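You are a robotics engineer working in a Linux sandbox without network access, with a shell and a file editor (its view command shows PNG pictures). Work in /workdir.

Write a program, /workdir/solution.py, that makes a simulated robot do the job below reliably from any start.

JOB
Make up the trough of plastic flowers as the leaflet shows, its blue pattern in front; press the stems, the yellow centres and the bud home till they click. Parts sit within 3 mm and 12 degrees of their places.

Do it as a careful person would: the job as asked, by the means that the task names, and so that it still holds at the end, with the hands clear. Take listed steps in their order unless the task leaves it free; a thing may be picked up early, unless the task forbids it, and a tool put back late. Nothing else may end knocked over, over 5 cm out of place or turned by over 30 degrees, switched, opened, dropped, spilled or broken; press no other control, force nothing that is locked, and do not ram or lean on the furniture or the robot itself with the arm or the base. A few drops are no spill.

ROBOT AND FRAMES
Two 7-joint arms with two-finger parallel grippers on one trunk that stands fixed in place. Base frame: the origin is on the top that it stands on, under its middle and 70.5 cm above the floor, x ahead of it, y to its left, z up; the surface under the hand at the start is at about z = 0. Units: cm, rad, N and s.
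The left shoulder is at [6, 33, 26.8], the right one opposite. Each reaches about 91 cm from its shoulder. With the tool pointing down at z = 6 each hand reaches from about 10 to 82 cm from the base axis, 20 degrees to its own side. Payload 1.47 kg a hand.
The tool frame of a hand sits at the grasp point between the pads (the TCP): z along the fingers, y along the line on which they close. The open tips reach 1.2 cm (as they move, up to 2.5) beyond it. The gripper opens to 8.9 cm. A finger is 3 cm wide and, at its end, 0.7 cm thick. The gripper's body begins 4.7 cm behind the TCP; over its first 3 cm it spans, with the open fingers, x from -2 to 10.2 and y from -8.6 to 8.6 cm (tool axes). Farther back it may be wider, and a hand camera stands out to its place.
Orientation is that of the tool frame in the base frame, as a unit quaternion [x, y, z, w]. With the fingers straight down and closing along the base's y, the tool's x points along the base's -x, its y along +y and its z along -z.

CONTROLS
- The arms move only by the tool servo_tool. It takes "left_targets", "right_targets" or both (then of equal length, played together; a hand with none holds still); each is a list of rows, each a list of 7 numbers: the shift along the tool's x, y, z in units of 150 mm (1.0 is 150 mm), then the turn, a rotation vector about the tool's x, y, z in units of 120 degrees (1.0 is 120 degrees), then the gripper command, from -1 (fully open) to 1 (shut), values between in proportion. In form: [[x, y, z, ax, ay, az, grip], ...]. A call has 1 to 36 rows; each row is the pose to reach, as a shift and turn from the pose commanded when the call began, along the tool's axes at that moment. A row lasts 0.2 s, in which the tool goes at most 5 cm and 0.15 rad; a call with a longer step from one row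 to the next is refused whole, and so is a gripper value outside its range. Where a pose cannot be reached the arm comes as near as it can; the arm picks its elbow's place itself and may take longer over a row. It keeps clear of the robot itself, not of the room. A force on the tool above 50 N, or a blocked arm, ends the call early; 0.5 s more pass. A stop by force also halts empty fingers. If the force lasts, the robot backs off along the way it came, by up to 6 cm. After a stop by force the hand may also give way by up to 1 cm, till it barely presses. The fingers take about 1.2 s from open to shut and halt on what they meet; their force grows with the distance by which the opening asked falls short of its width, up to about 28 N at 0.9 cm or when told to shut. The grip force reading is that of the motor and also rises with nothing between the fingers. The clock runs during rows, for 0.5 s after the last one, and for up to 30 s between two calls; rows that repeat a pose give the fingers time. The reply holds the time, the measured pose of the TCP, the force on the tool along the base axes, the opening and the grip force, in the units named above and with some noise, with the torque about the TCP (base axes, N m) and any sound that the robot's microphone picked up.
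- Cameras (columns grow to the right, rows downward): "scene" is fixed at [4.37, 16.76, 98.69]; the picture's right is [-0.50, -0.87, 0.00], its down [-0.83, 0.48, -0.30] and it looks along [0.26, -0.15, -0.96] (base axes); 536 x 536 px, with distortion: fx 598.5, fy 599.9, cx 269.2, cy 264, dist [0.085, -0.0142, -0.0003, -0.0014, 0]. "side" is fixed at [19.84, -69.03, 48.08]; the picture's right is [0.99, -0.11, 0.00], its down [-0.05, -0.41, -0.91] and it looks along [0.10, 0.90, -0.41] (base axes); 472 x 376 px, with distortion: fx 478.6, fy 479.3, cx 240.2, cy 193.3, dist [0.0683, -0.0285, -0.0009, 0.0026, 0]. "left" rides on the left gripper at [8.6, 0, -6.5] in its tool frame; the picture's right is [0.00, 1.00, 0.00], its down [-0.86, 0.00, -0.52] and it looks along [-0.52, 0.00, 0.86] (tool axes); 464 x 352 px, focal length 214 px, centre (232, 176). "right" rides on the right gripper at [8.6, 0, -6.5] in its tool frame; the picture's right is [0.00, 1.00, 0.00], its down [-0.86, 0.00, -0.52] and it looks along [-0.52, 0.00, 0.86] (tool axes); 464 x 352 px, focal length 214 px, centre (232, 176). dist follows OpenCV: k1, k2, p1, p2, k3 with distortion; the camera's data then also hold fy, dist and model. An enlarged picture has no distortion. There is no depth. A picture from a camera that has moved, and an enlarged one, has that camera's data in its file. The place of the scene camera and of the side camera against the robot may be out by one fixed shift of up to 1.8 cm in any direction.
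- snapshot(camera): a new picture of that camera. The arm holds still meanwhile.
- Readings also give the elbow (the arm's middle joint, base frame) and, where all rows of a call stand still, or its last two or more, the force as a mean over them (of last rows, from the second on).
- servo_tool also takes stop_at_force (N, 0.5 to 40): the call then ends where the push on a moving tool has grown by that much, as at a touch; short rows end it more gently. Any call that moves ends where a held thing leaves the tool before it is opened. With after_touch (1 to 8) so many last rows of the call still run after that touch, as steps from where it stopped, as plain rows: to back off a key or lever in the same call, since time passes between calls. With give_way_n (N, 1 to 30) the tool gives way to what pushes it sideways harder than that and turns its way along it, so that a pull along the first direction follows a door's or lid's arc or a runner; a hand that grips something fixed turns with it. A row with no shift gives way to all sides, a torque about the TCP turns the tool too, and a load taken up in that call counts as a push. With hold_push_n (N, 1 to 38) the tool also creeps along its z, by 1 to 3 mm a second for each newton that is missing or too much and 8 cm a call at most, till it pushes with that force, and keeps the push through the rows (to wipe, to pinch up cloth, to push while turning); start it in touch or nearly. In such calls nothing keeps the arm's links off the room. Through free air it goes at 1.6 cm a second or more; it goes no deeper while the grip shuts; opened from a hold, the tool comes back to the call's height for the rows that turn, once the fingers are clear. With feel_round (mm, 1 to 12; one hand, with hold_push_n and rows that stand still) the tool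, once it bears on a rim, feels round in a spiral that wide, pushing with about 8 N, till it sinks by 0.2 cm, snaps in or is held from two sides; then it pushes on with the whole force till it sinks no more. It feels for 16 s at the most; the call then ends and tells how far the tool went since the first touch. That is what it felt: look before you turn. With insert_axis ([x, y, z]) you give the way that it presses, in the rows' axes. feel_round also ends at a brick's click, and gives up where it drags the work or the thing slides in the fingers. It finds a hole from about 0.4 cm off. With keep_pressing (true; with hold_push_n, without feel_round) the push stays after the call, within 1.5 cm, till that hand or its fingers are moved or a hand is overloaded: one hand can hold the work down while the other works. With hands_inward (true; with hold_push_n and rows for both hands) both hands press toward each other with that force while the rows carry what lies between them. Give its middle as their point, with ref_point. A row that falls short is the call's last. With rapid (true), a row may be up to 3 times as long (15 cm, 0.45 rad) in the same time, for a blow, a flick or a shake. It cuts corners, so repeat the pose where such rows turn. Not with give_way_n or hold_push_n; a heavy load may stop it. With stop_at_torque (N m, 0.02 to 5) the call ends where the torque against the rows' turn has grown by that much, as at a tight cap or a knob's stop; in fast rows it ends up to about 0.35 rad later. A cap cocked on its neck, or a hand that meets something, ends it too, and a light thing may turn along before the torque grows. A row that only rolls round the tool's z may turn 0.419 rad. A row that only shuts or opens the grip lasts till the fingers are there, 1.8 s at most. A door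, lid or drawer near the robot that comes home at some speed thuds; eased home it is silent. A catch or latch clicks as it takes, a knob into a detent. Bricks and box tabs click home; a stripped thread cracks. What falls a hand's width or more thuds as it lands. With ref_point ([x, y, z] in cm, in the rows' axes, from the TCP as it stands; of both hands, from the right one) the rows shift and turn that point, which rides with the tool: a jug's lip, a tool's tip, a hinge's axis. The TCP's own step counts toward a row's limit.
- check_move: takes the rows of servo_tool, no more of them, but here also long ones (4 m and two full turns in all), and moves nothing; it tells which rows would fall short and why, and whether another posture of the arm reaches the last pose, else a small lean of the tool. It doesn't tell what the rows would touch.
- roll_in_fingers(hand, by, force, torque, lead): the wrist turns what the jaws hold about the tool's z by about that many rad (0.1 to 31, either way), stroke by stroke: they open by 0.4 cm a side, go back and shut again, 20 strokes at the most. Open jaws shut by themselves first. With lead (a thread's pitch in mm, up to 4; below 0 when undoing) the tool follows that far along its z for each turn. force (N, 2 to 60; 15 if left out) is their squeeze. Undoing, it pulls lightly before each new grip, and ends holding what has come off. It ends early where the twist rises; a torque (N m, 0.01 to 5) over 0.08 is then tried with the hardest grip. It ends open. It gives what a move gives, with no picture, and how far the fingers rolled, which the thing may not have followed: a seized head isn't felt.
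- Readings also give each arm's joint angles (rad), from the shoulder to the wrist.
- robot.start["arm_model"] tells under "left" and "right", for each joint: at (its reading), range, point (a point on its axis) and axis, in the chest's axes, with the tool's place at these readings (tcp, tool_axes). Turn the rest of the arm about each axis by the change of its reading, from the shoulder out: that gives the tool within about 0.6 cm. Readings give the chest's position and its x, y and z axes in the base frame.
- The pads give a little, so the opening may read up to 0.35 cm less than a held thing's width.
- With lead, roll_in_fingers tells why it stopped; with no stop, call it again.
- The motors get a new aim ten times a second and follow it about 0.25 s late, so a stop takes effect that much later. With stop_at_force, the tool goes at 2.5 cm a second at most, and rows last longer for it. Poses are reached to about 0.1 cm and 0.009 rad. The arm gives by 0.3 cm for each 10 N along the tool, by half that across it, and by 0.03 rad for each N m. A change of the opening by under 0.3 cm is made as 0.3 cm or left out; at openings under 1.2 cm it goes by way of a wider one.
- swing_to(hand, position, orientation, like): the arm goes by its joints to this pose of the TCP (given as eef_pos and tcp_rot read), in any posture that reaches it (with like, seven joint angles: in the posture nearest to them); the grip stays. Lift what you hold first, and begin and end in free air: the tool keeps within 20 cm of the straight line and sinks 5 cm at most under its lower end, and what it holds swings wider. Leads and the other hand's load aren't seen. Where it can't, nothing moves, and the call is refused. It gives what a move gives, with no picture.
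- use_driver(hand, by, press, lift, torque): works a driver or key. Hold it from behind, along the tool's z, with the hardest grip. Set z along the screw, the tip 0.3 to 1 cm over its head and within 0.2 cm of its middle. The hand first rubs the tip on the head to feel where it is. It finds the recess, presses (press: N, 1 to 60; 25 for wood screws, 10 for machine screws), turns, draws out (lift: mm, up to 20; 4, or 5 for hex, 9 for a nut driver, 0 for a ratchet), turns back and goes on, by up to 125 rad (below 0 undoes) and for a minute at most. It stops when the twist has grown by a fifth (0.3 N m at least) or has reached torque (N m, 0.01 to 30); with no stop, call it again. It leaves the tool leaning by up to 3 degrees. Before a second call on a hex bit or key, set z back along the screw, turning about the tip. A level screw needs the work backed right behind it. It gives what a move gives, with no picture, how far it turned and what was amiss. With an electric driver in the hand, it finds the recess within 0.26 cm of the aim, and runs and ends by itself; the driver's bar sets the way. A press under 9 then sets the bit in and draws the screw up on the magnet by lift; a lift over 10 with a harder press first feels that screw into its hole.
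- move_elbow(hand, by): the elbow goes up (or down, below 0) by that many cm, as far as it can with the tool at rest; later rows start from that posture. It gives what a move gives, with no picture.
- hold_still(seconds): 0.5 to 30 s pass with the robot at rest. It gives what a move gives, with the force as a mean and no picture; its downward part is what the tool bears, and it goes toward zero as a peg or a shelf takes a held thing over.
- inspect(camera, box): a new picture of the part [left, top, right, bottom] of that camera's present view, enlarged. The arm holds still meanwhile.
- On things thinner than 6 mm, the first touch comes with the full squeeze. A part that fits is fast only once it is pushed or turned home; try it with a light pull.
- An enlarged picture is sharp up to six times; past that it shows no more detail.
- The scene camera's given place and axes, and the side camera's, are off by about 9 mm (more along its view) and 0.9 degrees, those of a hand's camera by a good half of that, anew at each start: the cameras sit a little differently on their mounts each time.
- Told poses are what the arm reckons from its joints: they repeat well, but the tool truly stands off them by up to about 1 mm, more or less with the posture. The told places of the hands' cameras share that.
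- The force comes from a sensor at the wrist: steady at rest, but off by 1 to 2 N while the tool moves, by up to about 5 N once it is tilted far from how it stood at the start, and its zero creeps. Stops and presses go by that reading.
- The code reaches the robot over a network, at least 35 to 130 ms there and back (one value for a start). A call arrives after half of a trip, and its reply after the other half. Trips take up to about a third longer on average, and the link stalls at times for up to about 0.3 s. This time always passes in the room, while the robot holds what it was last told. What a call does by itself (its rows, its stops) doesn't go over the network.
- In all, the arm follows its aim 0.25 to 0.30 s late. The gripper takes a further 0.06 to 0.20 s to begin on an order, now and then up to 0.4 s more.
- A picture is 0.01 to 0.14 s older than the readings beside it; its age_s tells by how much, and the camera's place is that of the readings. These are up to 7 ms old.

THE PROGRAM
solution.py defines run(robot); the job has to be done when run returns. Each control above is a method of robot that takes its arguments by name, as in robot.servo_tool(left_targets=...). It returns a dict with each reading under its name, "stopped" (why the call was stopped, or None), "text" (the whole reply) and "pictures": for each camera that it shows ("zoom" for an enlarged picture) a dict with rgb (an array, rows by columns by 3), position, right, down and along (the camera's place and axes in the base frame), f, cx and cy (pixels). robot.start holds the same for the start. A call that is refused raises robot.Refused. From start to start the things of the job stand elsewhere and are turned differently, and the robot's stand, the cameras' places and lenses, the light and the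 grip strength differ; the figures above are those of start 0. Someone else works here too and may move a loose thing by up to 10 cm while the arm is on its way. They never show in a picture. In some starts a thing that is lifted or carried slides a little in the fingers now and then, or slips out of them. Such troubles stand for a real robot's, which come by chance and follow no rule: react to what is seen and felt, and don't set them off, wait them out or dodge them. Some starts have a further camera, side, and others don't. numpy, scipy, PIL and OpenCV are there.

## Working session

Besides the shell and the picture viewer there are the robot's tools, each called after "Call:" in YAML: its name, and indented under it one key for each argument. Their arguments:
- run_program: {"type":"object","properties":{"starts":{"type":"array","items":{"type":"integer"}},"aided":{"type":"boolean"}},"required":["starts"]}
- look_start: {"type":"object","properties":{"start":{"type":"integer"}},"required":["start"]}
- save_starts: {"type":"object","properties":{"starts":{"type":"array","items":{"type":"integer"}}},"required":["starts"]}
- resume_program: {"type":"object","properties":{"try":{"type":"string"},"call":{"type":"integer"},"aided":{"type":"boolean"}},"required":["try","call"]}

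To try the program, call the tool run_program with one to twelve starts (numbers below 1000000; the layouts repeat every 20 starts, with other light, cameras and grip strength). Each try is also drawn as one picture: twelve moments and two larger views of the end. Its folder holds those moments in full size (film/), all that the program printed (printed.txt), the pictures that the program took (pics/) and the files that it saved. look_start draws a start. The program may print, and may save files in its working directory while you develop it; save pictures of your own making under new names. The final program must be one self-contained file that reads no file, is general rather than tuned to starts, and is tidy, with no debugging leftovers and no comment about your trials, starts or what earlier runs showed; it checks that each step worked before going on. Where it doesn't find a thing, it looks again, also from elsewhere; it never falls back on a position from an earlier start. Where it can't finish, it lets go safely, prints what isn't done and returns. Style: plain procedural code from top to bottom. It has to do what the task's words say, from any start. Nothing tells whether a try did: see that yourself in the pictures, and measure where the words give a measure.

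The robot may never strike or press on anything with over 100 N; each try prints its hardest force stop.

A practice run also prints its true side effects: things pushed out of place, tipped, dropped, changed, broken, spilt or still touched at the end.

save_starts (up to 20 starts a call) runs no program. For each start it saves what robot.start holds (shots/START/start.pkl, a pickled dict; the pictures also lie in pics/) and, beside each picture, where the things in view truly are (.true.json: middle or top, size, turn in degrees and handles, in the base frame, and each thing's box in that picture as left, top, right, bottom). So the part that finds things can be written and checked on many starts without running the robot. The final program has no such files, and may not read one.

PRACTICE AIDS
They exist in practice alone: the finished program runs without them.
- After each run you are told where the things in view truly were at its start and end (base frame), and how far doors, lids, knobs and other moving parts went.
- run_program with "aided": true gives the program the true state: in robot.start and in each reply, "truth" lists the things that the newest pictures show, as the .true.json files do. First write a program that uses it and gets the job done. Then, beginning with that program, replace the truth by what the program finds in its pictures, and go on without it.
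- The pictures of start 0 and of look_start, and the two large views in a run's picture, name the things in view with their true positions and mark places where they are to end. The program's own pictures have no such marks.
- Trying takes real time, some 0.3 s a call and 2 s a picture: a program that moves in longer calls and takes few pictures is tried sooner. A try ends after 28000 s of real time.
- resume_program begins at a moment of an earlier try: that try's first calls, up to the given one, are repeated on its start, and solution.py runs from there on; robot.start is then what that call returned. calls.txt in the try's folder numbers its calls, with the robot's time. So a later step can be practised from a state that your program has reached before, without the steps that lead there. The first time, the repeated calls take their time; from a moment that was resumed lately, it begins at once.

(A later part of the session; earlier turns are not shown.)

```bash
cd /workdir; cat src/40_see.py src/50_survey.py
```

```text
# ---------------------------------------------------------------- seeing

LENS = frame([8.63, 0, -6.52]) @ turned('y', -31.15) @ turned('z', 90)
# Each colour is a stretch of (log red/green, log green/blue), from pale to deep.
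HUES = [('green', (-0.17, 0.20), (-0.80, 1.00)), ('green', (-0.30, 0.27), (-1.00, 0.78)),
        ('red', (0.55, 0.04), (1.50, -0.03)), ('pink', (0.27, -0.15), (1.30, -0.70)),
        ('orange', (0.33, 0.62), (0.85, 1.20)), ('yellow', (0.09, 0.72), (0.13, 1.60)),
        ('wood', (0.09, 0.20), (0.15, 0.42)), ('grey', (0.02, 0.00), (-0.08, 0.03)),
        ('room', (-0.20, 0.05), (-0.70, 0.22)), ('room', (-0.25, -0.08), (-1.40, -0.30))]
COLOURS = ('green', 'red', 'pink', 'orange', 'yellow')
WOOD = np.array([0.13, 0.28])
SHARP = 0.15
NEAR = (0.35, 0.3, 0.2, 0.12, 0.08)   # how far a fit searches, round by round, from a good guess


def chroma(rgb):
    logs = np.log(rgb + 10.)
    return logs[..., :2] - logs[..., 1:]


def colour_cast(rgb):
    """How far the board's colour in this picture lies from its usual one."""
    values = chroma(rgb[::3, ::3].astype(np.float32))[rgb[::3, ::3].max(2) > 50]
    middle = WOOD
    for _ in range(10):
        near = values[np.linalg.norm(values - middle, axis=1) < 0.13]
        if len(near) < 300:
            return np.zeros(2)
        middle = near.mean(0)
    return middle - WOOD


def likeness(view, colour):
    """For each pixel, from 0 to 1, how surely it has this colour."""
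    if colour not in view['maps']:
        smooth = view['smooth']
        light = smooth.mean(2)
        usual = np.percentile(light[::4, ::4], 70)
        if colour == 'dark':
            lead = (0.58 * usual - light) / (0.05 * usual + 1)
        else:
            glare = np.clip((smooth[..., :2].min(2, keepdims=True) - 220) / 26, 0, 1)
            values = (chroma(smooth) - view['cast'].astype(np.float32)) * (1 + glare * np.float32([0, 1.8]))
            own, other = np.full((2, *light.shape), 9, np.float32)
            for name, pale, deep in HUES:
                x, y = values[..., 0] - pale[0], values[..., 1] - pale[1]
                dx, dy = deep[0] - pale[0], deep[1] - pale[1]
                share = np.clip((x * dx + y * dy) / (dx * dx + dy * dy), 0, 1)
                nearest = own if name == colour else other
                np.minimum(nearest, np.hypot(x - share * dx, y - share * dy), out=nearest)
            lead = np.minimum((other - own) / 0.035, (smooth.max(2) - 14) / 3)
            if colour == 'yellow':
                lead = np.where(glare[..., 0] > 0, np.maximum(lead, 0), lead)
        view['maps'][colour] = (0.5 + 0.5 * np.tanh(lead / 2)).astype(np.float32)
    return view['maps'][colour]


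def as_view(picture, hand=None):
    told = frame(picture['position'], np.array([picture['right'], picture['down'], picture['along']]).T)
    if hand:
        axes = Rotation.from_matrix([tool(hand)[:3, :3], (told @ inv(LENS))[:3, :3]]).mean().as_matrix()
        told = frame(tool(hand)[:3, 3], axes) @ LENS
    return dict(hand=hand, told=told, f=picture['f'], centre=np.array([picture['cx'], picture['cy']]) - 0.5,
                size=np.array(picture['rgb'].shape[1::-1]), maps={}, dist=picture.get('dist', (0, 0)),
                smooth=cv2.GaussianBlur(picture['rgb'].astype(np.float32), (0, 0), 0.9),
                cast=ARMS[hand]['cast'] if hand else colour_cast(picture['rgb']),
                gap=opening(hand) if hand else None)


def view_from(hand, pose):
    """The whole view that the hand's camera would have with the tool at this pose."""
    return dict(ARMS[hand]['view'], told=pose @ LENS, gap=opening(hand))


def look(hand, points=None, margin=1.0):
    """A new view from the hand's camera, enlarged to these points and a margin round them."""
    if not NOW['settled']:
        order('hold_still', seconds=0.5)
    if points is None:
        return as_view(order('snapshot', camera=hand)['pictures'][hand], hand)
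    whole = view_from(hand, tool(hand))
    spots, depth = pixels(whole, points)
    rim = (margin * whole['f'] / depth)[:, None]
    low, high = np.clip((spots - rim).min(0), 0, whole['size']), np.clip((spots + rim).max(0), 0, whole['size'])
    half = whole['size'] * np.clip(((high - low) / whole['size']).max(), 1 / 6, 0.99) / 2
    middle = np.clip((low + high) / 2, half, whole['size'] - half)
    box = np.round(np.r_[middle - half, middle + half]).astype(int).tolist()
    return as_view(order('inspect', camera=hand, box=box)['pictures']['zoom'], hand)


def eye(view):
    """The camera's true pose, from the told one and its measured seat on the hand."""
    return view['told'] @ ARMS[view['hand']]['mount'] if view['hand'] else view['told']


def tool_in(view):
    return view['told'] @ inv(LENS)


def in_tool(view):
    """The same view with the tool frame as its world, for what rides with the hand."""
    return dict(view, told=LENS)


def pixels(view, points):
    """Where points fall in a view, and their depth."""
    seen = carry(inv(eye(view)), points)
    depth = np.maximum(seen[..., 2], 0.5)
    flat = seen[..., :2] / depth[..., None]
    square = np.minimum((flat ** 2).sum(-1, keepdims=True), 2)
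    return flat * (1 + view['dist'][0] * square + view['dist'][1] * square ** 2) * view['f'] + view['centre'], depth


def within(view, spots, border=0):
    return ((spots > border) & (spots < view['size'] - 1 - border)).all(-1)


def sample(image, spots):
    return cv2.remap(image, np.clip(spots, -9, 9999).astype(np.float32), None, cv2.INTER_LINEAR)


def silhouette(view, form, pose, scale=1.0):
    spots = (pixels(view, carry(pose, form['points']))[0] + 0.5) * scale - 0.5
    mask = np.zeros((view['size'][::-1] * scale).astype(int), np.uint8)
    for corners in np.round(np.clip(spots, -2e4, 2e4) * 8).astype(np.int32)[form['faces']]:
        cv2.fillConvexPoly(mask, corners, 1, shift=3)
    return mask


def outline(view, form, pose, count=200):
    """Points of a shape that lie on its outline in a view, and the outward directions there."""
    spots = pixels(view, carry(pose, form['points']))[0]
    a, b, c = spots[form['faces']].transpose(1, 0, 2)
    facing = (b - a)[:, 0] * (c - a)[:, 1] > (b - a)[:, 1] * (c - a)[:, 0]
    one, two = form['beside'].T
    edges = form['edges'][(facing[one] != facing[two]) | (one == two)]
    lines = spots[edges[:, 1]] - spots[edges[:, 0]]
    ends = np.r_[0, np.cumsum(np.minimum(np.linalg.norm(lines, axis=1), 3000))]
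    marks = np.arange(0.5, ends[-1], 2.5)
    k = np.searchsorted(ends, marks) - 1
    share = ((marks - ends[k]) / (ends[k + 1] - ends[k]))[:, None]
    points = form['points'][edges[k, 0]] * (1 - share) + form['points'][edges[k, 1]] * share
    spots, across = pixels(view, carry(pose, points))[0], unit(lines[k] @ [[0, 1], [-1, 0]])
    keep = np.flatnonzero(within(view, spots, 7))
    mask = silhouette(view, form, pose)
    left, right = (mask[tuple(np.round(spots[keep] + s * across[keep]).astype(int).T[::-1])].astype(int) for s in (-2, 2))
    across[keep] *= (left - right)[:, None]
    keep = keep[left != right]
    keep = keep[np.linspace(0, len(keep) - 1, min(count, len(keep))).astype(int)]
    return points[keep], across[keep]


def finger_zones(gap):
    tip, y = tip_reach(gap), gap / 2
    zones = [(frame([0, 0, -12]), (3, 5.3, 7.7))]
    for side in (1, -1):
        zones += [(frame([0, side * (y + 0.35), tip - 2.05]), (1.56, 0.41, 2.11)),
                  (frame([0, side * (y + 1.0), tip - 2.4]), (0.81, 0.36, 1.76)),
                  (frame([0, side * (y + 2.2), tip - 7]), (2.15, 2.1, 3.15))]
    return zones


def in_sight(view, points, others=(), zones=(), fingers=True):
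    """Which points the camera sees past its own fingers, the points of other things and zones."""
    spots, depth = pixels(view, points)
    free = within(view, spots, 1)
    if 'blind' in view:
        free[free] = view['blind'][tuple(spots[free].round().astype(int).T[::-1])] == 0
    if fingers and view['hand']:
        zones = [*zones, *((tool_in(view) @ pose, half) for pose, half in finger_zones(view['gap']))]
    for pose, half in zones:
        origin = carry(inv(pose), eye(view)[:3, 3])
        rays = carry(inv(pose), points) - origin + 1e-9
        a, b = (-np.array(half) - origin) / rays, (half - origin) / rays
        enter, leave = np.minimum(a, b).max(-1), np.maximum(a, b).min(-1)
        free &= ~((enter < leave) & (enter < 1) & (leave > 0))
    if len(others) and free.any():
        cell = 0.15 * view['f'] / np.median(depth[free])
        near, theirs = pixels(view, others)
        shown = within(view, near, -cell)
        nearest = np.full((view['size'] / cell).astype(int) + 4, 999, np.float32)
        np.minimum.at(nearest, tuple((near[shown] / cell + 1).astype(int).T), theirs[shown])
        nearest = cv2.erode(nearest, np.ones((3, 3)))
        free[free] = nearest[tuple((spots[free] / cell + 1).astype(int).T)] > depth[free] - 0.2
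    return free


def blind_to(view, things):
    """The same view without the places where these things are, be they in front or behind."""
    blind = np.zeros(view['size'][::-1], np.uint8)
    for thing in things:
        form = SHAPES[thing['kind']]
        spot, depth = pixels(view, carry(thing['pose'], form['middle']))
        if depth > 3 and within(view, spot, -2 * form['radius'] * view['f'] / depth):
            width = 2 * int(0.22 * view['f'] / depth + 1.5) + 1
            blind |= cv2.dilate(silhouette(view, form, thing['pose']), np.ones((width, width)))
    return dict(view, blind=blind)


def find_edges(view, colour, spots, across, reach, any_edge):
    """How far out from each spot the colour ends, in pixels, and whether it plainly does.

    With any_edge, a sharp change of shade counts too, though for less.
    """
    steps = np.arange(-reach - 5, reach + 6)
    line = spots[:, None] + steps[:, None] * across[:, None]
    aside = across[:, None] @ [[0, 1], [-1, 0]]
    shade = sum(sample(view['smooth'], line + s * aside) for s in (-1, 0, 1)) / 3
    slope = np.linalg.norm(np.gradient(np.sqrt(shade + 20), axis=1), axis=2)
    alike = ndimage.uniform_filter1d(sample(likeness(view, colour), line), 3, axis=1)
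    drop = alike[:, 1:-9] - alike[:, 9:-1]
    if colour == 'green':
        vivid = ndimage.uniform_filter1d(np.linalg.norm(chroma(shade), axis=2), 3, axis=1)
        drop = np.maximum(drop, alike[:, 1:-9] * (vivid[:, 1:-9] - vivid[:, 9:-1]))
    drop = np.maximum(drop, 0.35 * any_edge * (slope[:, 5:-5] > SHARP))
    peak = (slope[:, 5:-5] >= slope[:, 4:-6]) & (slope[:, 5:-5] >= slope[:, 6:-4])
    score = peak * np.sqrt(slope[:, 5:-5]) * (drop > 0.3) * drop * within(view, line[:, 5:-5], 5) / (1 + (steps[5:-5] / reach) ** 2)
    rows, best = np.arange(len(spots)), score.argmax(1)
    before, at, after = (slope[rows, best + 5 + s] for s in (-1, 0, 1))
    return best - reach + np.clip((after - before) / (2 * (2 * at - before - after) + 1e-6), -0.5, 0.5), score.max(1) > 0


def fit(form, colour, pose, views, others=(), doubt=(1, 1, 1, 20, 20, 20), reaches=(0.7, 0.5, 0.3, 0.2, 0.12, 0.08),
        fingers=True, pivot=None, stretch=1e-4, any_edge=False):
    """Move a shape till its outline lies on the edges of its colour in all the views.

    doubt is how far off the given pose may be along and about the axes of the pivot, a frame on the shape,
    and stretch how far off its size may be. Returns the pose and the share of the visible outline that was found.
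    """
    pivot = frame(form['middle']) if pivot is None else pivot
    start, change, drift = pose @ pivot, np.zeros(7), np.zeros((len(views), 2))
    prior = 1 / np.r_[doubt[:3], np.radians(doubt[3:]), stretch, [0.025] * drift.size] ** 2

    def placed(by):
        return nudged(start, by[:6]) @ np.diag([*[1 + by[6]] * 3, 1]) @ inv(pivot)

    found = 0.
    for reach in reaches:
        rows, gaps, weights, good, total = [], [], [], 0, 0
        now, varied = placed(change), [placed(change + step) for step in np.eye(7) * 1e-4]
        for k, view in enumerate(views):
            points, across = outline(view, form, now)
            free = in_sight(view, carry(now, points), others, fingers=fingers)
            points, across = points[free], across[free]
            if len(points) < 8:
                continue
            spots, depth = pixels(view, carry(now, points))
            size = depth / view['f']
            gap, plain = find_edges(view, colour, spots + drift[k] / size[:, None], across, int(np.clip(reach / size.mean(), 2, 70)), any_edge)
            row = np.zeros((len(points), len(prior)))
            for j, other in enumerate(varied):
                row[:, j] = ((pixels(view, carry(other, points))[0] - spots) * across).sum(1) * size / 1e-4
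            row[:, 7 + 2 * k:9 + 2 * k] = across
            rows.append(row[plain])
            gaps.append((gap * size)[plain])
            weights.append(np.full(plain.sum(), 40 / max(len(points), 60) / (0.012 + 0.2 * size.mean()) ** 2))
            good += (plain & (abs(gap) * size < 0.04 + size)).sum()
            total += len(points)
        if not total or sum(map(len, gaps)) < 8:
            return pose, 0.
        rows, gaps, weights = np.vstack(rows), np.concatenate(gaps), np.concatenate(weights)
        step, state = np.zeros(len(prior)), np.r_[change, drift.ravel()]
        for width in reach * np.array([0.6, 0.4, 0.25, 0.2]):
            trust = weights / (1 + ((gaps - rows @ step) / width) ** 2) ** 2
            step = np.linalg.solve(rows.T * trust @ rows + np.diag(prior), rows.T * trust @ gaps - prior * state)
        change, drift, found = change + step[:7], drift + step[7:].reshape(-1, 2), good / total
    return nudged(start, change[:6]) @ inv(pivot), found

# ---------------------------------------------------------------- finding the bench and the trough

def level_grid(middle, half, step, height):
    x, y = np.meshgrid(*(m + step * np.arange(-round(h / step), round(h / step) + 1) for m, h in zip(middle, half)), indexing='ij')
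    return np.stack([x, y, np.full(x.shape, float(height))], -1)


def votes(view, colour, grid, others=(), zones=()):
    """For each point of a grid: 1 where the view shows the colour, -1 where not, 0 where hidden."""
    return (2 * sample(likeness(view, colour), pixels(view, grid)[0]) - 1) * in_sight(view, grid, others, zones)


def best_match(grid, layers, reach, yaws):
    """The level pose at which patterns, functions of x and y, best match their maps of votes."""
    step = grid[1, 0, 0] - grid[0, 0, 0]
    patch = level_grid((0, 0), (reach, reach), step, 0)
    best = (-np.inf, None)
    for yaw in yaws:
        x, y, _ = np.moveaxis(carry(turned('z', -yaw), patch), -1, 0)
        score = sum(cv2.filter2D(found.astype(np.float32), -1, pattern(x, y).astype(np.float32), borderType=cv2.BORDER_CONSTANT)
                    for found, pattern in layers) * step ** 2
        if score.max() > best[0]:
            best = score.max(), frame(grid.reshape(-1, 3)[score.argmax()]) @ turned('z', yaw)
    return best


def find_bench(views):
    """The bench frame, from the wooden board's outline."""
    grid = level_grid((38, 10), (40, 65), 0.7, BOARD_TOP)
    wood = sum(votes(view, 'wood', grid) + 0.5 * sum(votes(view, colour, grid) + in_sight(view, grid) for colour in COLOURS)
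               for view in views)

    def board(x, y):
        out = np.maximum(abs(x - 3) - 14.5, abs(y) - 27)
        return np.where(out < 0, np.where(out > -3, 1, 0.3), np.where(out < 3, -1, 0))

    score, pose = best_match(grid, [(np.clip(wood, -1, 1), board)], 37, range(-20, 21, 2))
    if score < 350:
        raise Trouble('the board was not found')
    return shifted(pose, -BOARD_TOP * UP)


def find_trough(views, others=()):
    """The trough's pose to about half a centimetre, from its rim and the rings round its holes."""
    grid = level_grid(NOW['bench'][:2, 3], (28, 36), 0.25, BOARD_TOP + SOIL)
    zones = on_bench(FURNITURE)
    wood = sum(votes(view, 'wood', grid + 0.3 * UP, others, zones) for view in views) / len(views)
    dark = sum(votes(view, 'dark', grid, others, zones) for view in views) / len(views)

    def rim(x, y):
        out = np.maximum(abs(x) - 10.58, abs(y) - 3.92)
        return np.where(abs(out) < 0.22, -1.0, 0) + np.where((out < -0.5) & (out > -1.4), 0.5, 0)

    def rings(x, y):
        near = np.min([np.hypot(x - a, y - b) for a, b, _ in HOLES], axis=0)
        return np.where(near < 0.7, 2.0, 0) - np.where((near > 1) & (near < 1.4), 1.0, 0)

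    score, pose = best_match(grid, [(wood, rim), (dark, rings)], 12, range(0, 360, 3))
    return shifted(pose, -SOIL * UP), score


def ring_spots(view, trough):
    """For each empty hole that the view shows, its number and its place in the picture."""
    radius = np.linalg.norm(level_grid((0, 0), (1.1, 1.1), 0.02, 0), axis=2)
    pattern = np.interp(radius, [0.48, 0.56, 0.6, 0.66, 0.76, 0.84], [0.3, 0.75, 0.75, 0.45, 0.45, 1]).astype(np.float32)
    found = []
    for k, hole in enumerate(carry(trough, HOLES)):
        grid = level_grid(hole[:2], (2.6, 2.6), 0.02, hole[2])
        light = sample(view['smooth'].mean(2), pixels(view, grid)[0])
        light = np.clip(light, 0.3 * np.median(light), 1.15 * np.median(light))
        score = cv2.matchTemplate(light, pattern, cv2.TM_CCOEFF_NORMED)
        middle = grid[55:-55, 55:-55].reshape(-1, 3)[score.argmax()]
        if score.max() > 0.85 and in_sight(view, level_grid(middle[:2], (1, 1), 1, hole[2])).all():
            found.append((k, pixels(view, middle)[0]))
    return found


def measure_mount(hand, ring_views, finger_views):
    """Find how the camera truly sits on the hand; returns the trough's pose as this hand sees it.

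    The rings, seen from places that differ by shifts alone, tell how the camera is turned;
    its own finger pads tell how it is shifted.
    """
    arm = ARMS[hand]
    guess = find_trough(ring_views)[0]
    seen = [(view, k, spot) for view in ring_views for k, spot in ring_spots(view, guess)]
    if len(seen) < 8:
        raise Trouble('the holes of the trough were not found')
    shift = np.zeros(3)

    def misses(x):
        arm['mount'] = nudged(frame(shift), np.r_[0, 0, 0, x[:3]])
        trough = nudged(guess, x[3:])
        return np.r_[np.ravel([(pixels(view, carry(trough, HOLES[k]))[0] - spot) / view['f'] * 3000 for view, k, spot in seen]),
                     x[:3] / 0.01, x[6:8] / 0.003]

    least_squares(misses, np.zeros(9), loss='cauchy')
    brightest = dict(in_tool(finger_views[0]), smooth=np.max([view['smooth'] for view in finger_views], axis=0), maps={})
    form = pads(brightest['gap'])
    pose, share = max((fit(form, 'dark', frame(depth * LENS[:3, 2]), [brightest], doubt=(2, 2, 2, 0.01, 0.01, 0.01),
                           reaches=(reach, reach, 0.5, 0.4, 0.3, 0.2, 0.1, 0.06), fingers=False)
                       for depth in np.linspace(-2.1, 2.1, 7) for reach in (0.6, 1.3)), key=lambda result: result[1])
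    if share < 0.5:
        raise Trouble(f'the {hand} camera does not make out its fingers')
    shift = -pose[:3, 3] @ LENS[:3, :3]
    solved = least_squares(misses, np.zeros(9), loss='cauchy').x
    misses(solved)
    return nudged(guess, solved[3:])


def lookout(hand, x, y, height=38.):
    """The tool pose from which the camera looks down on this place of the bench."""
    axes = downward(205 if hand == 'left' else 170, 18)
    return shifted(axes, carry(NOW['bench'], [x, y, height]) - carry(axes, LENS[:3, 3]))


def half_of_bench(hand, x):
    """Corners of the patch that a hand's camera searches from the lookouts at this x."""
    y = 15 if hand == 'left' else -15
    return carry(NOW['bench'], [[x + a, y + b, 0] for a in (-13, 15) for b in (-18, 18)])


def go_to_lookouts(hand):
    """Bring the hand to the first of four lookouts over its half of the bench, and list them."""
    park(HANDS[hand == 'left'])
    side = 1 if hand == 'left' else -1
    for aside in (0, 6, 12, 18):
        dx, dy = NOW['chance'].uniform(-1, 1, 2) * min(NOW['whim'], 4)
        places = [(x + dx, side * (y + aside) + dy) for x, y in ((-9, 2), (-9, 15), (7, 15), (7, 2))]
        poses = [lookout(hand, x, y) for x, y in places]
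        if len(best_postures(hand, poses, surroundings(hand, all_but()))[0]) and go_to(hand, poses):
            return places
    raise Trouble(f'the {hand} hand cannot get over the bench')


def get_ready():
    """Find the bench in the first pictures and lift the hands clear of it."""
    start = NOW['read']
    read_arms(start)
    for hand in HANDS:
        ARMS[hand]['cast'] = colour_cast(start['pictures'][hand]['rgb'])
        ARMS[hand]['view'] = as_view(start['pictures'][hand], hand)
    NOW['bench'] = find_bench([as_view(start['pictures']['scene'])] + [ARMS[hand]['view'] for hand in HANDS])
    NOW['unknown'] = [(frame([3, 0, 0]), (18, 27, 10)), (frame([13.5, 0, 0]), (5, 14, 22))]
    choose_parking()
    for hand in HANDS:
        slide(hand, 8 * UP, pace=2)


def survey():
    """Look the bench over with each hand, measuring its camera's seat on the way, and find the trough and the parts."""
    views, wholes = [], []
    for hand in HANDS[::-1]:
        places = go_to_lookouts(hand)
        order('hold_still', seconds=0.5)
        picture = order('snapshot', camera=hand)['pictures'][hand]
        ARMS[hand]['cast'] = colour_cast(picture['rgb'])
        wholes.append(as_view(picture, hand))
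        NOW['bench'] = find_bench(wholes)
        trough = find_trough(wholes)[0]
        set_gap(hand, 5)
        ring_views, finger_views = [], []
        for x, y in places:
            glide(hand, lookout(hand, x, y))
            views.append(look(hand, half_of_bench(hand, x), 0))
            ring_views.append(look(hand, carry(trough, HOLES), 4))
            finger_views.append(look(hand, carry(tool(hand), [[1.5, 3.5, 2.4], [1.5, -3.5, 2.4], [-1.5, 0, 2.4]]), 0.8))
        trough = measure_mount(hand, ring_views, finger_views)
    board = fit(SHAPES['board'], 'wood', NOW['bench'], views + wholes, doubt=(2, 2, 0.01, 0.01, 0.01, 3), reaches=(2, 1.5, 1, 0.6, 0.4))[0]
    NOW['bench'] = board
    THINGS[:] = [dict(kind='trough', colour='grey', pose=frame([*trough[:2, 3], BOARD_TOP]) @ turned('z', heading(trough)))]
    find_rods(views + wholes)
    place_rack()
    NOW['unknown'] = []
    find_parts(views)
```

```bash
cd /workdir; cat src/55_find.py src/58_places.py src/60_plan.py
```

```text
# ---------------------------------------------------------------- finding the parts

TOPS = dict(rack=(2, 9.5, 3), trough=(10.75, 4.1, SOIL))


def ground(points, inset=0.25):
    """Height of the table, the board, the rack or the soil under each point."""
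    tops = on_bench([BOARD]) + [(thing['pose'], TOPS[thing['kind']]) for thing in all_but() if thing['kind'] in TOPS]
    height = np.zeros(points.shape[:-1])
    for pose, (x, y, z) in tops:
        height = np.maximum(height, (abs(carry(inv(pose), points)[..., :2]) < [x - inset, y - inset]).all(-1) * (pose[2, 3] + z))
    return height


def resting(kind, pose):
    cloud = carry(pose, SHAPES[kind]['cloud'])
    return shifted(pose, (ground(cloud) - cloud[:, 2]).max() * UP)


def middle_of(thing):
    return carry(thing['pose'], SHAPES[thing['kind']]['middle'])


def attitudes(kind, upright):
    """Ways in which a part may lie, as rotations."""
    period = SHAPES[kind]['period']
    slopes = [90] if kind in RODS else [0] if upright else [0, 18, 36, 54, 72, 90, 108, 126, 144, 162, 180]
    step = 4 if kind in RODS else 20
    angles = [(turn, slope, spin - turn * (period != ROUND)) for slope in slopes
              for turn in np.linspace(0, 360, max(1, round(360 / step * np.sin(np.radians(slope)))), endpoint=False)
              for spin in np.linspace(0, period, round(period / 15), endpoint=False)]
    return Rotation.from_euler('ZYZ', angles, degrees=True).as_matrix()


def likely_poses(kind, colour, place, views, others, axes, count):
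    """Of these attitudes, resting near the place, the few whose silhouettes best cover the colour."""
    form, cell = SHAPES[kind], 0.2
    reach = 0.7 * form['radius'] + 0.3
    shifts = level_grid((0, 0), (reach, reach), max(cell, reach / 14), 0).reshape(-1, 3)
    clouds = np.einsum('hij,nj->hni', axes, form['cloud'] - form['middle']) + [*place[:2], 0]
    heights = (ground(clouds[:, ::3], 0.6) - clouds[:, ::3, 2]).max(1)
    clouds[..., 2] += heights[:, None]
    middle = np.r_[place[:2], np.median(heights)]
    inner, outer = int((form['radius'] + 0.8) / cell), int(1.45 * reach / cell) + 1
    score = np.zeros((len(axes), len(shifts)), np.float32)
    for view in views:
        lens = eye(view)[:3, 3]
        sight, span = unit(middle - lens), np.linalg.norm(middle - lens)
        across = unit(np.cross(sight, eye(view)[:3, 0]))
        plane = np.array([across, np.cross(sight, across)])
        grid = middle + level_grid((0, 0), [(inner + outer) * cell] * 2, cell, 0)[..., :2] @ plane
        windows = np.lib.stride_tricks.sliding_window_view(votes(view, colour, grid, others), [2 * inner + 1] * 2)
        windows = windows[tuple(np.round(shifts @ plane.T / cell).astype(int).T + outer)].reshape(len(shifts), -1)
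        cells = (clouds - lens) @ plane.T * (span / cell / ((clouds - lens) @ sight))[..., None]
        cells = np.clip(np.round(cells).astype(int) + inner, 1, 2 * inner - 1)
        masks = np.zeros((len(axes), 2 * inner + 1, 2 * inner + 1), np.uint8)
        masks[np.arange(len(axes))[:, None], cells[..., 0], cells[..., 1]] = 1
        masks = cv2.morphologyEx(masks.reshape(-1, 2 * inner + 1), cv2.MORPH_CLOSE, np.ones((2, 2)), anchor=(0, 0))
        score += masks.reshape(len(axes), -1).astype(np.float32) @ windows.T.astype(np.float32)
    chosen = []
    for k in np.argsort(-score.max(1)):
        if all(axes[k, :, 2] @ axes[j, :, 2] < 0.87 for j in chosen):
            chosen.append(k)
        if len(chosen) == count:
            break
    return [frame(np.r_[place[:2], heights[k]] + shifts[score[k].argmax()], axes[k]) @ frame(-form['middle']) for k in chosen]


def settled(kind, colour, pose, views, others):
    """Fit a loose part, and keep it to what it rests on; returns its pose and how well it fits."""
    form = SHAPES[kind]
    pose, share = fit(form, colour, pose, views, others, doubt=(0.5, 0.5, 0.5, 15, 15, 15), reaches=(0.5, 0.4, 0.3, 0.2, 0.12))
    middle = carry(pose, form['middle'])
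    if form['period'] == ROUND:
        pose = frame(middle) @ turned('z', np.degrees(np.arctan2(pose[1, 2], pose[0, 2]))) @ turned('y', tilt(pose)) @ frame(-form['middle'])
    flat = frame(middle) @ turned('z', heading(pose)) @ frame(-form['middle'])
    if tilt(pose) < 9 and abs(resting(kind, flat)[2, 3] - flat[2, 3]) < 0.4:
        level, found = fit(form, colour, resting(kind, flat), views, others, doubt=(0.5, 0.5, 0.02, 0.5, 0.5, 15), reaches=(0.3, 0.2, 0.12))
        if found > share - 0.08:
            return level, found + 0.04
    hover = pose[2, 3] - resting(kind, pose)[2, 3]
    return shifted(pose, -hover * UP * (abs(hover) < 0.25)), share - 0.25 * np.clip(abs(hover) - 0.25, 0, 1)


def without(views, colour, *ignored):
    """The views made blind to known things of this colour, and the points of all that may hide a part."""
    things = all_but(*ignored) + [ARMS[hand]['load'] for hand in HANDS if ARMS[hand]['load'] is not None]
    things = [thing for thing in things if not any(thing is other for other in ignored)]
    return [blind_to(view, [thing for thing in things if thing['colour'] == colour]) for view in views], points_of(things)


def identify(kinds, colour, place, views, others):
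    """Which of these kinds lies near the place, how, and how well that fits."""
    near = level_grid(place[:2], (2, 2), 0.5, place[2])
    seen = [in_sight(view, near, others).mean() * (view['f'] / pixels(view, place)[1]) ** 0.3 for view in views]
    views = [views[k] for k in np.argsort(seen)[::-1][:4] if seen[k] > 0.5 * max(seen)]
    others = others[np.linalg.norm(others[:, :2] - place[:2], axis=1) < 6 + others[:, 2]]
    best = (None, None, 0.)
    for upright in (True, False):
        for kind in kinds:
            if upright and kind in RODS + ('centre',):
                continue
            for guess in likely_poses(kind, colour, place, views[:3], others, attitudes(kind, upright), 5):
                best = max(best, (kind, *settled(kind, colour, guess, views, others)), key=lambda result: result[2])
        if best[2] > 0.85 and tilt(best[1]) < 2:
            break
    return best


def missing():
    wanted = [(kind, colour) for kind, colour, _ in LEAFLET]
    for thing in THINGS:
        if (thing['kind'], thing['colour']) in wanted:
            wanted.remove((thing['kind'], thing['colour']))
    return wanted


def find_parts(views):
    """Search the views for the parts whose places are not known, and add them to the things."""
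    grid = level_grid(NOW['bench'][:2, 3], (26, 38), 0.25, 0)
    grid[..., 2] = ground(grid) + 0.9
    free = np.min([np.linalg.norm(grid[..., :2] - ARMS[hand]['shoulder'][:2], axis=2) for hand in HANDS], axis=0) > 7
    for colour in COLOURS:
        if not any(own == colour for _, own in missing()):
            continue
        blind, others = without(views, colour)
        ballots = np.array([votes(view, colour, grid, others, on_bench(FURNITURE)) for view in blind])
        vivid = [np.linalg.norm(chroma(sample(view['smooth'], pixels(view, grid)[0])), axis=2) for view in blind]
        share = (np.maximum(ballots, 0) * np.clip(1.5 * np.array(vivid), 0, 1)).sum(0) / (abs(ballots).sum(0) + 0.5)
        share = ndimage.gaussian_filter(share * free, 2)
        for _ in range(24):
            kinds = sorted({kind for kind, own in missing() if own == colour})
            if not kinds or share.max() < 0.2:
                break
            place = peak = grid.reshape(-1, 3)[share.argmax()]
            for _ in range(4):
                weights = share ** 2 * (np.linalg.norm(grid[..., :2] - place[:2], axis=2) < 2.5)
                place = np.tensordot(weights, grid, 2) / weights.sum()
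            kind, pose, found = identify(kinds, colour, place, blind, others)
            spent = np.array([place, peak])
            if found > 0.55:
                THINGS.append(dict(kind=kind, colour=colour, pose=pose, share=found))
                spent = np.vstack([spent, points_of(THINGS[-1:])[:-1]])
                blind, others = without(views, colour)
            share[cKDTree(spent[:, :2]).query(grid[..., :2], distance_upper_bound=1.3)[0] < 1.3] = 0


def find_rods(views):
    """Search for missing stems, and the bud, where they stand upright; tell them by their outlines and heights."""
    kinds = [kind for kind, _ in missing() if kind in RODS]
    blind, others = without(views, 'green')
    grid = level_grid(carry(NOW['bench'], [3, 0, 0])[:2], (16, 28), 0.2, 0)
    score = ndimage.gaussian_filter(sum(votes(view, 'green', grid + z * UP, others) for view in blind for z in range(5, 13)), 1)
    heights, fits, scores = np.arange(8, 20, 0.25), [], []
    while kinds and len(fits) < len(kinds) + 4 and score.max() > 8:
        place = grid.reshape(-1, 3)[score.argmax()] + BOARD_TOP * UP
        score[np.linalg.norm(grid - place, axis=2) < 3] = 0
        green = sum(votes(view, 'green', place + heights[None, :, None] * UP, others)[0] for view in blind)
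        fits.append([fit(SHAPES[kind], 'green', frame(place), blind, others, doubt=(0.3, 0.3, 0.03, 0.5, 0.5, 0.01), reaches=(0.4, 0.3, 0.2))
                     for kind in kinds])
        scores.append([share + green[heights < (14.2 if kind == 'bud' else SHAPES[kind]['height'])].sum() / 300
                       for kind, (_, share) in zip(kinds, fits[-1])])
    for slot, k in zip(*linear_sum_assignment(np.reshape(scores, (len(fits), len(kinds))), maximize=True)):
        if fits[slot][k][1] > 0.3:
            THINGS.append(dict(kind=kinds[k], colour='green', pose=fits[slot][k][0]))


def place_rack():
    """The rack lies along the row in which the stems and the bud stand at the start."""
    places = np.array([thing['pose'][:3, 3] for thing in THINGS if thing['kind'] in RODS])
    if len(places) < len(RODS):
        raise Trouble('the stems were not all found in their rack')
    along = np.linalg.svd(places - places.mean(0))[2][0]
    THINGS.append(dict(kind='rack', colour='wood', pose=frame([*places.mean(0)[:2], BOARD_TOP]) @ turned('z', np.degrees(np.arctan2(-along[0], along[1])))))


# ---------------------------------------------------------------- the parts' places

def the_trough():
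    return next(thing for thing in THINGS if thing['kind'] == 'trough')


def seated(hole=None):
    """What has been put in or over this hole, from the stem up; or over any hole."""
    return sorted((thing for thing in THINGS if 'hole' in thing and hole in (None, thing['hole'])), key=lambda thing: thing['pose'][2, 3])


def in_place(kind, hole):
    return next((thing for thing in seated(hole) if thing['kind'] == kind), None)


def loose_parts():
    return [thing for thing in all_but() if 'hole' not in thing and thing['kind'] not in TOPS]


def seat(kind, hole):
    """The pose in which a part is to end, and how far above that it first meets its hole or pin."""
    trough = the_trough()['pose']
    stem = trough @ frame(HOLES[hole] - FOOT_DEPTH * UP)
    if kind in RODS:
        return stem, FOOT_DEPTH
    stem = seated(hole)[0]['pose'] if seated(hole) else stem
    length = SHAPES[RODS[hole]]['height']
    height = COLLAR if kind == 'leaf' else length - PIN + STACK[kind]
    return frame(carry(stem, height * UP)) @ turned('z', heading(trough) + 60 * (kind == 'leaf')), length - height


def on_stem(kind, colour, hole, views, others, rises, spins):
    """Fit a part over this hole, starting from these heights above its seat and these turns; returns the best pose and its share."""
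    goal = seat(kind, hole)[0]
    return max((fit(SHAPES[kind], colour, frame(rise * UP) @ goal @ turned('z', spin), views, others, doubt=(0.12, 0.12, 0.2, 2, 2, 15),
                    reaches=NEAR, any_edge=True) for rise, spin in product(rises, spins)), key=lambda result: result[1])


def still_to_come(lines=LEAFLET):
    """The parts of these lines that are not in the trough yet, as they will stand there."""
    return [dict(kind=kind, colour=colour, pose=seat(kind, hole)[0]) for kind, colour, hole in lines if not in_place(kind, hole)]


# ---------------------------------------------------------------- choosing a hold

# Per kind: the height at which it is held; half the width and half the height of the patch
# that the pads are to cover there; the sides from which the hand grips it squarely; and how
# far above its seat it may be let go where the fingers have no room.
GRIPS = dict(short=(7.0, 0.5, 1.0, [0], 0), medium=(10.0, 0.5, 1.0, [0], 0), long=(13.0, 0.5, 1.0, [0], 0),
             bud=(16.7, 0.5, 0.5, [0], 1.5), leaf=(1.2, 1.25, 0.25, [0], 3.0), calyx=(1.0, 1.1, 0.25, [18, 54], 0.3),
             large=(1.9, 0.8, 0.5, [0, 30], 0.3), small=(1.55, 0.9, 0.35, [18, 54], 0.9), centre=(1.35, 0.4, 0.35, [0], 0.75))
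CLICKING = RODS + ('centre',)
IN_THE_CLEAR = 1.5
LET_GO = 0.45
HARDEST_PUSH = 37


def centred(kind, grasp):
    """The part's pose in the tool frame once the pads have shut on it, and its width between them."""
    cloud = carry(grasp, SHAPES[kind]['cloud'])
    between = cloud[(abs(cloud[:, 0]) < 1.5) & (abs(cloud[:, 2] - 0.45) < 2), 1]
    if not len(between):
        raise Trouble(f'the {kind} is not between the fingers')
    return shifted(grasp, [0, -(between.max() + between.min()) / 2, 0]), np.ptp(between)


def hand_attitudes(kind, rough):
    """Spin, lean and roll of the hand against the part, and their cost. Rough ones only serve to shift a part."""
    square = GRIPS[kind][3]
    if not rough:
        return [(spin, lean, 0, abs(lean) / 30) for spin, lean in product(square, range(-90, 91, 15))]
    spins = [(spin + off, abs(off) / 6) for spin in square for off in ([0] if kind in CLICKING else [0, -12, 12])]
    spins += [(-24, 4), (24, 4), (90, 6), (75, 7), (105, 7)] * (kind == 'leaf')
    leans = [*range(-180, 180, 15), -22, -8, 8, 22] if kind not in CLICKING else range(-135, 136, 15)
    end_to_end = [(0, 0, 90, 3), (0, 0, -90, 3)] * (kind == 'centre')
    return end_to_end + [(spin, lean, roll, cost + abs(roll) / 5)
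                         for (spin, cost), lean, roll in product(spins, leans, [0] if kind in CLICKING else [0, -15, 15])]


@cache
def holds(kind, rough):
    """Ways to hold a part, best first: its pose in the tool frame, its width there and the opening that goes round it."""
    height, wide, high = GRIPS[kind][:3]
    part, found = cKDTree(SHAPES[kind]['cloud']), []
    for spin, lean, roll, cost in hand_attitudes(kind, rough):
        pose = inv(downward(spin, lean, roll)) @ frame([0, 0, -height])
        width = centred(kind, shifted(pose, 1.5 * UP))[1]
        c, s = abs(np.cos(np.radians(lean))), abs(np.sin(np.radians(lean)))
        for (size, beyond, play), side in product(((1, 0.5, 1.2), (1, 0.05, 1.2), (0.7, 0.05, 0.9), (0.35, 0.05, 0.7)), (0, 1, -1)):
            across, along = size * (wide * c + high * s), size * (wide * s + high * c) + width / 4 * abs(np.sin(np.radians(2 * roll)))
            if side and (across > 1.2 or not lean and abs(roll) < 90):
                continue
            grasp, reached = centred(kind, shifted(pose, [side * (1.5 - across), 0, tip_reach(width) - along - beyond]))
            balls = hand_balls(round(reached + play, 1))
            if reached + play < WIDEST and (part.query(carry(inv(grasp), balls[:, :3]))[0] - balls[:, 3]).min() > 0.15:
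                found.append(dict(kind=kind, grasp=grasp, width=reached, open=reached + play,
                                  cost=cost + 8 * (1 - size) + 0.4 * abs(side) + 0.6 * (beyond < 0.1)))
    return sorted(found, key=lambda hold: hold['cost'])


def stances(hold, poses, costs, gap, around):
    """The tool poses that go with these poses of the part and leave the hand room, cheapest first, with their costs."""
    tools = np.array(poses) @ inv(hold['grasp'])
    keep = (tools[:, 2, 2] < 0.1) & (abs(tools[:, 2, 1]) < 0.45)
    if not keep.any():
        return []
    shut = hand_balls(round(hold['width'] - 0.3, 1))
    room = hand_room(tools[keep], np.vstack([hand_balls(round(gap, 1)), shut[shut[:, 2] > 1.5]]), around, 0.8)
    costs = (costs + 3 * abs(tools[:, 2, 1]))[keep] + 5 * (0.8 - room) ** 2
    return [(costs[k], tools[keep][k]) for k in np.argsort(costs) if room[k] > 0.1]


@cache
def twin_turns(kind):
    """The turns about its bore that leave a part looking the same."""
    return np.array([turned('z', spin) for spin in range(0, 360, SHAPES[kind]['period'])])


def taking_stances(hold, pose, around):
    return stances(hold, pose @ twin_turns(hold['kind']), 0, hold['open'], around)


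def seating_stances(hold, goal, around, drop):
    """Stances at which the part is in its seat, or at most drop above it."""
    found, poses = [], goal @ twin_turns(hold['kind'])
    for rise in np.linspace(0, drop, 7 if drop else 1):
        found += stances(hold, frame(rise * UP) @ poses, 3 * rise / (drop + 0.3), hold['width'] + LET_GO, around)
    return sorted(found, key=lambda stance: stance[0])


def free_spots(thing):
    """A few level places with room all round, where a part can be put down and taken anew."""
    size = SHAPES[thing['kind']]['radius']
    grid = carry(NOW['bench'], level_grid((1, 0), (13, 24), 1, 0).reshape(-1, 3))
    rim = ground(grid[:, None] + (size + 1) * np.array([[1, 0, 0], [-1, 0, 0], [0, 1, 0], [0, -1, 0]]))
    grid[:, 2] = rim[:, 0]
    around = surroundings('left', all_but(thing) + still_to_come(), parked=True)
    flat = cKDTree(points_of(all_but(thing))[:-1, :2]).query(grid[:, :2])[0] - size
    overhead = room_at(grid[:, None] + 14 * UP, np.zeros(1), around, around['robot'][around['others']:], 13)
    score = np.where((np.ptp(rim, axis=1) < 0.1) & (flat > 0.5), np.minimum(flat, 4) + overhead / 2, -99)
    spots = []
    while len(spots) < 4 and score.max() > -99:
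        spots.append(grid[score.argmax()])
        score[np.linalg.norm(grid - spots[-1], axis=1) < 9] = -99
    return spots


def resting_stances(hold, spots, around):
    """Stances at which the part touches down on one of the spots, as nearly upright as the hold allows."""
    kind, form = hold['kind'], SHAPES[hold['kind']]
    hinge = unit(hold['grasp'][int(abs(hold['grasp'][1, 2]) < 0.7), :3] * [1, 1, 0])
    poses, costs = [], []
    for slope in range(-90, 91, 15):
        lying = abs(slope) == 90
        if kind in RODS and not lying or kind == 'centre' and abs(slope) > 30 and not lying:
            continue
        pose = frame(axes=Rotation.from_rotvec(np.radians(slope) * hinge).as_matrix()) @ frame(-form['middle'])
        if -0.45 < (pose @ inv(hold['grasp']))[2, 2]:
            continue
        pose = shifted(pose, -carry(pose, form['points'])[:, 2].min() * UP)
        poses += [frame(spot) @ turn @ pose for spot in spots for turn in twin_turns('centre')[::2]]
        costs += [abs(slope) / (8 if kind == 'centre' else 4)] * (len(poses) - len(costs))
    for rise in (0, 0.3, 0.6) if poses else ():
        found = stances(hold, frame(rise * UP) @ poses, np.array(costs) + 6 * rise, hold['open'], around)
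        if found:
            return found
    return []


def way_out(pose, balls, load, around, aslant):
    """Poses by which the hand gets from this one into the clear, with its load or leaving it behind; none if it cannot."""
    left_behind = cKDTree(carry(pose, load[:, :3]))

    def rooms(shifts):
        poses = pose + np.array([frame(by) - np.eye(4) for by in shifts])
        past = (left_behind.query(carry(pose, balls[:, :3]) + shifts[:, None], distance_upper_bound=6)[0] - balls[:, 3]).min(1)
        own, carried = hand_room(poses, balls, around, 1.6), hand_room(poses, load, around, 1.6)
        return np.where(past > -0.05, own, -1), carried, np.min([own, carried, past], axis=0) >= IN_THE_CLEAR

    for top in (9, 26):
        own, carried, free = rooms(np.arange(top)[:, None] * UP)
        if free.any():
            break
    k = free.argmax()
    best = (own[1:k + 1].min(), [shifted(pose, k * UP)]) if k else (0.1, [])
    if best[1] and best[0] > np.clip(own[0] - 0.1, 0.1, 0.4):
        return best[1]
    best = max(best, (0.1, []), key=lambda way: way[0])
    knees = [k for k in (1, 3, 6) if aslant and own[:k + 1].min() > 0.1 and carried[k] > 0.3]
    for knee, x, y in product(knees, (0, -0.3, 0.3, -0.7, 0.7), (0, -0.3, 0.3, -0.7, 0.7)):
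        path = knee * UP + np.arange(1, 15)[:, None] * unit(np.array([x, y, 1]))
        if best[0] < min(0.5, own[1:knee + 1].min() - 0.05) and np.min(rooms(path[1::4])[:2]) > best[0]:
            aside, loaded, free = rooms(path)
            k = free.argmax()
            worst = min(own[1:knee + 1].min(), aside[:k + 1].min(), loaded[:k + 1].min())
            if free.any() and worst > best[0]:
                best = worst, [shifted(pose, knee * UP), shifted(pose, path[k])]
    return best[1]


def roughly(hand, pose):
    return hand, *np.round(pose[:3, :3] * 8).astype(int).ravel(), *np.round(pose[:3, 3] / 3).astype(int)


def best_stance(hand, hold, options, around, known, limit=np.inf, aslant=False):
    """Of these stances the one that suits the arm best: its cost, and the poses from it out into the clear."""
    best = (limit, [])
    for cost, pose in options:
        if cost + 1 >= best[0]:
            break
        key = roughly(hand, pose)
        if key not in known:
            known[key] = min([99, *best_postures(hand, [shifted(pose, 5 * UP), pose], around)[1]])
            known[key] += NOW['shunned'][key] + NOW['chance'].uniform(0, NOW['whim'])
        if cost + known[key] < min(best[0] - 0.5, 99):
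            way = way_out(pose, hand_balls(round(hold['width'] + LET_GO, 1)), load_balls(hold, hold['grasp']), around, aslant)
            if way and len(best_postures(hand, [*way[::-1], pose], around)[0]):
                best = cost + known[key], [pose, *way]
            else:
                known[key] += 4 if known[key] < 12 else 99
    return best


def plan_move(thing, goal, rough, others, near=None):
    """The best hand, hold and way in by which the thing can be brought to the goal; with no goal, to a free spot."""
    arounds = {hand: surroundings(hand, others, parked=True) for hand in HANDS}
    around = dict(arounds['left'], robot=arounds['left']['robot'][arounds['left']['others']:])
    spots = free_spots(thing) if goal is None else None
    best, known = None, {}
    limit = np.inf
    for hold in holds(thing['kind'], rough):
        if hold['cost'] + 4 >= limit:
            break
        takes = taking_stances(hold, thing['pose'], around)
        if near:
            takes = sorted(((cost + min(apart(pose, tool(near))[1] / 10, 4), pose) for cost, pose in takes), key=lambda stance: stance[0])
        puts = None
        for hand in HANDS:
            base = hold['cost'] + (4 if near else 1) * is_parked(hand)
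            first, way = best_stance(hand, hold, takes, arounds[hand], known, limit - base - 1.5, aslant=True)
            if not way:
                continue
            if puts is None:
                puts = resting_stances(hold, spots, around) if goal is None else seating_stances(hold, goal, around, GRIPS[hold['kind']][4])
            second, put = best_stance(hand, hold, puts, arounds[hand], known, limit - base - first)
            if put:
                limit = base + first + second
                best = dict(thing=thing, cost=limit + 15 * (goal is None), hand=hand, hold=hold, way=way, put=put, direct=goal is not None)
    return best


def choose_plan(thing, goal, near=None, others=None):
    """Straight to the goal where there is one and that can be done; else, and for a centre on its side, to a free spot."""
    routes = [(goal, False)] * (goal is not None) + [(None, False), (None, True)]
    for target, rough in routes[-2:] + routes[:-2] if thing['kind'] == 'centre' and tilt(thing['pose']) > 30 else routes:
        plan = plan_move(thing, target, rough, others or all_but(thing), near)
        if plan:
            return plan
    return None
```

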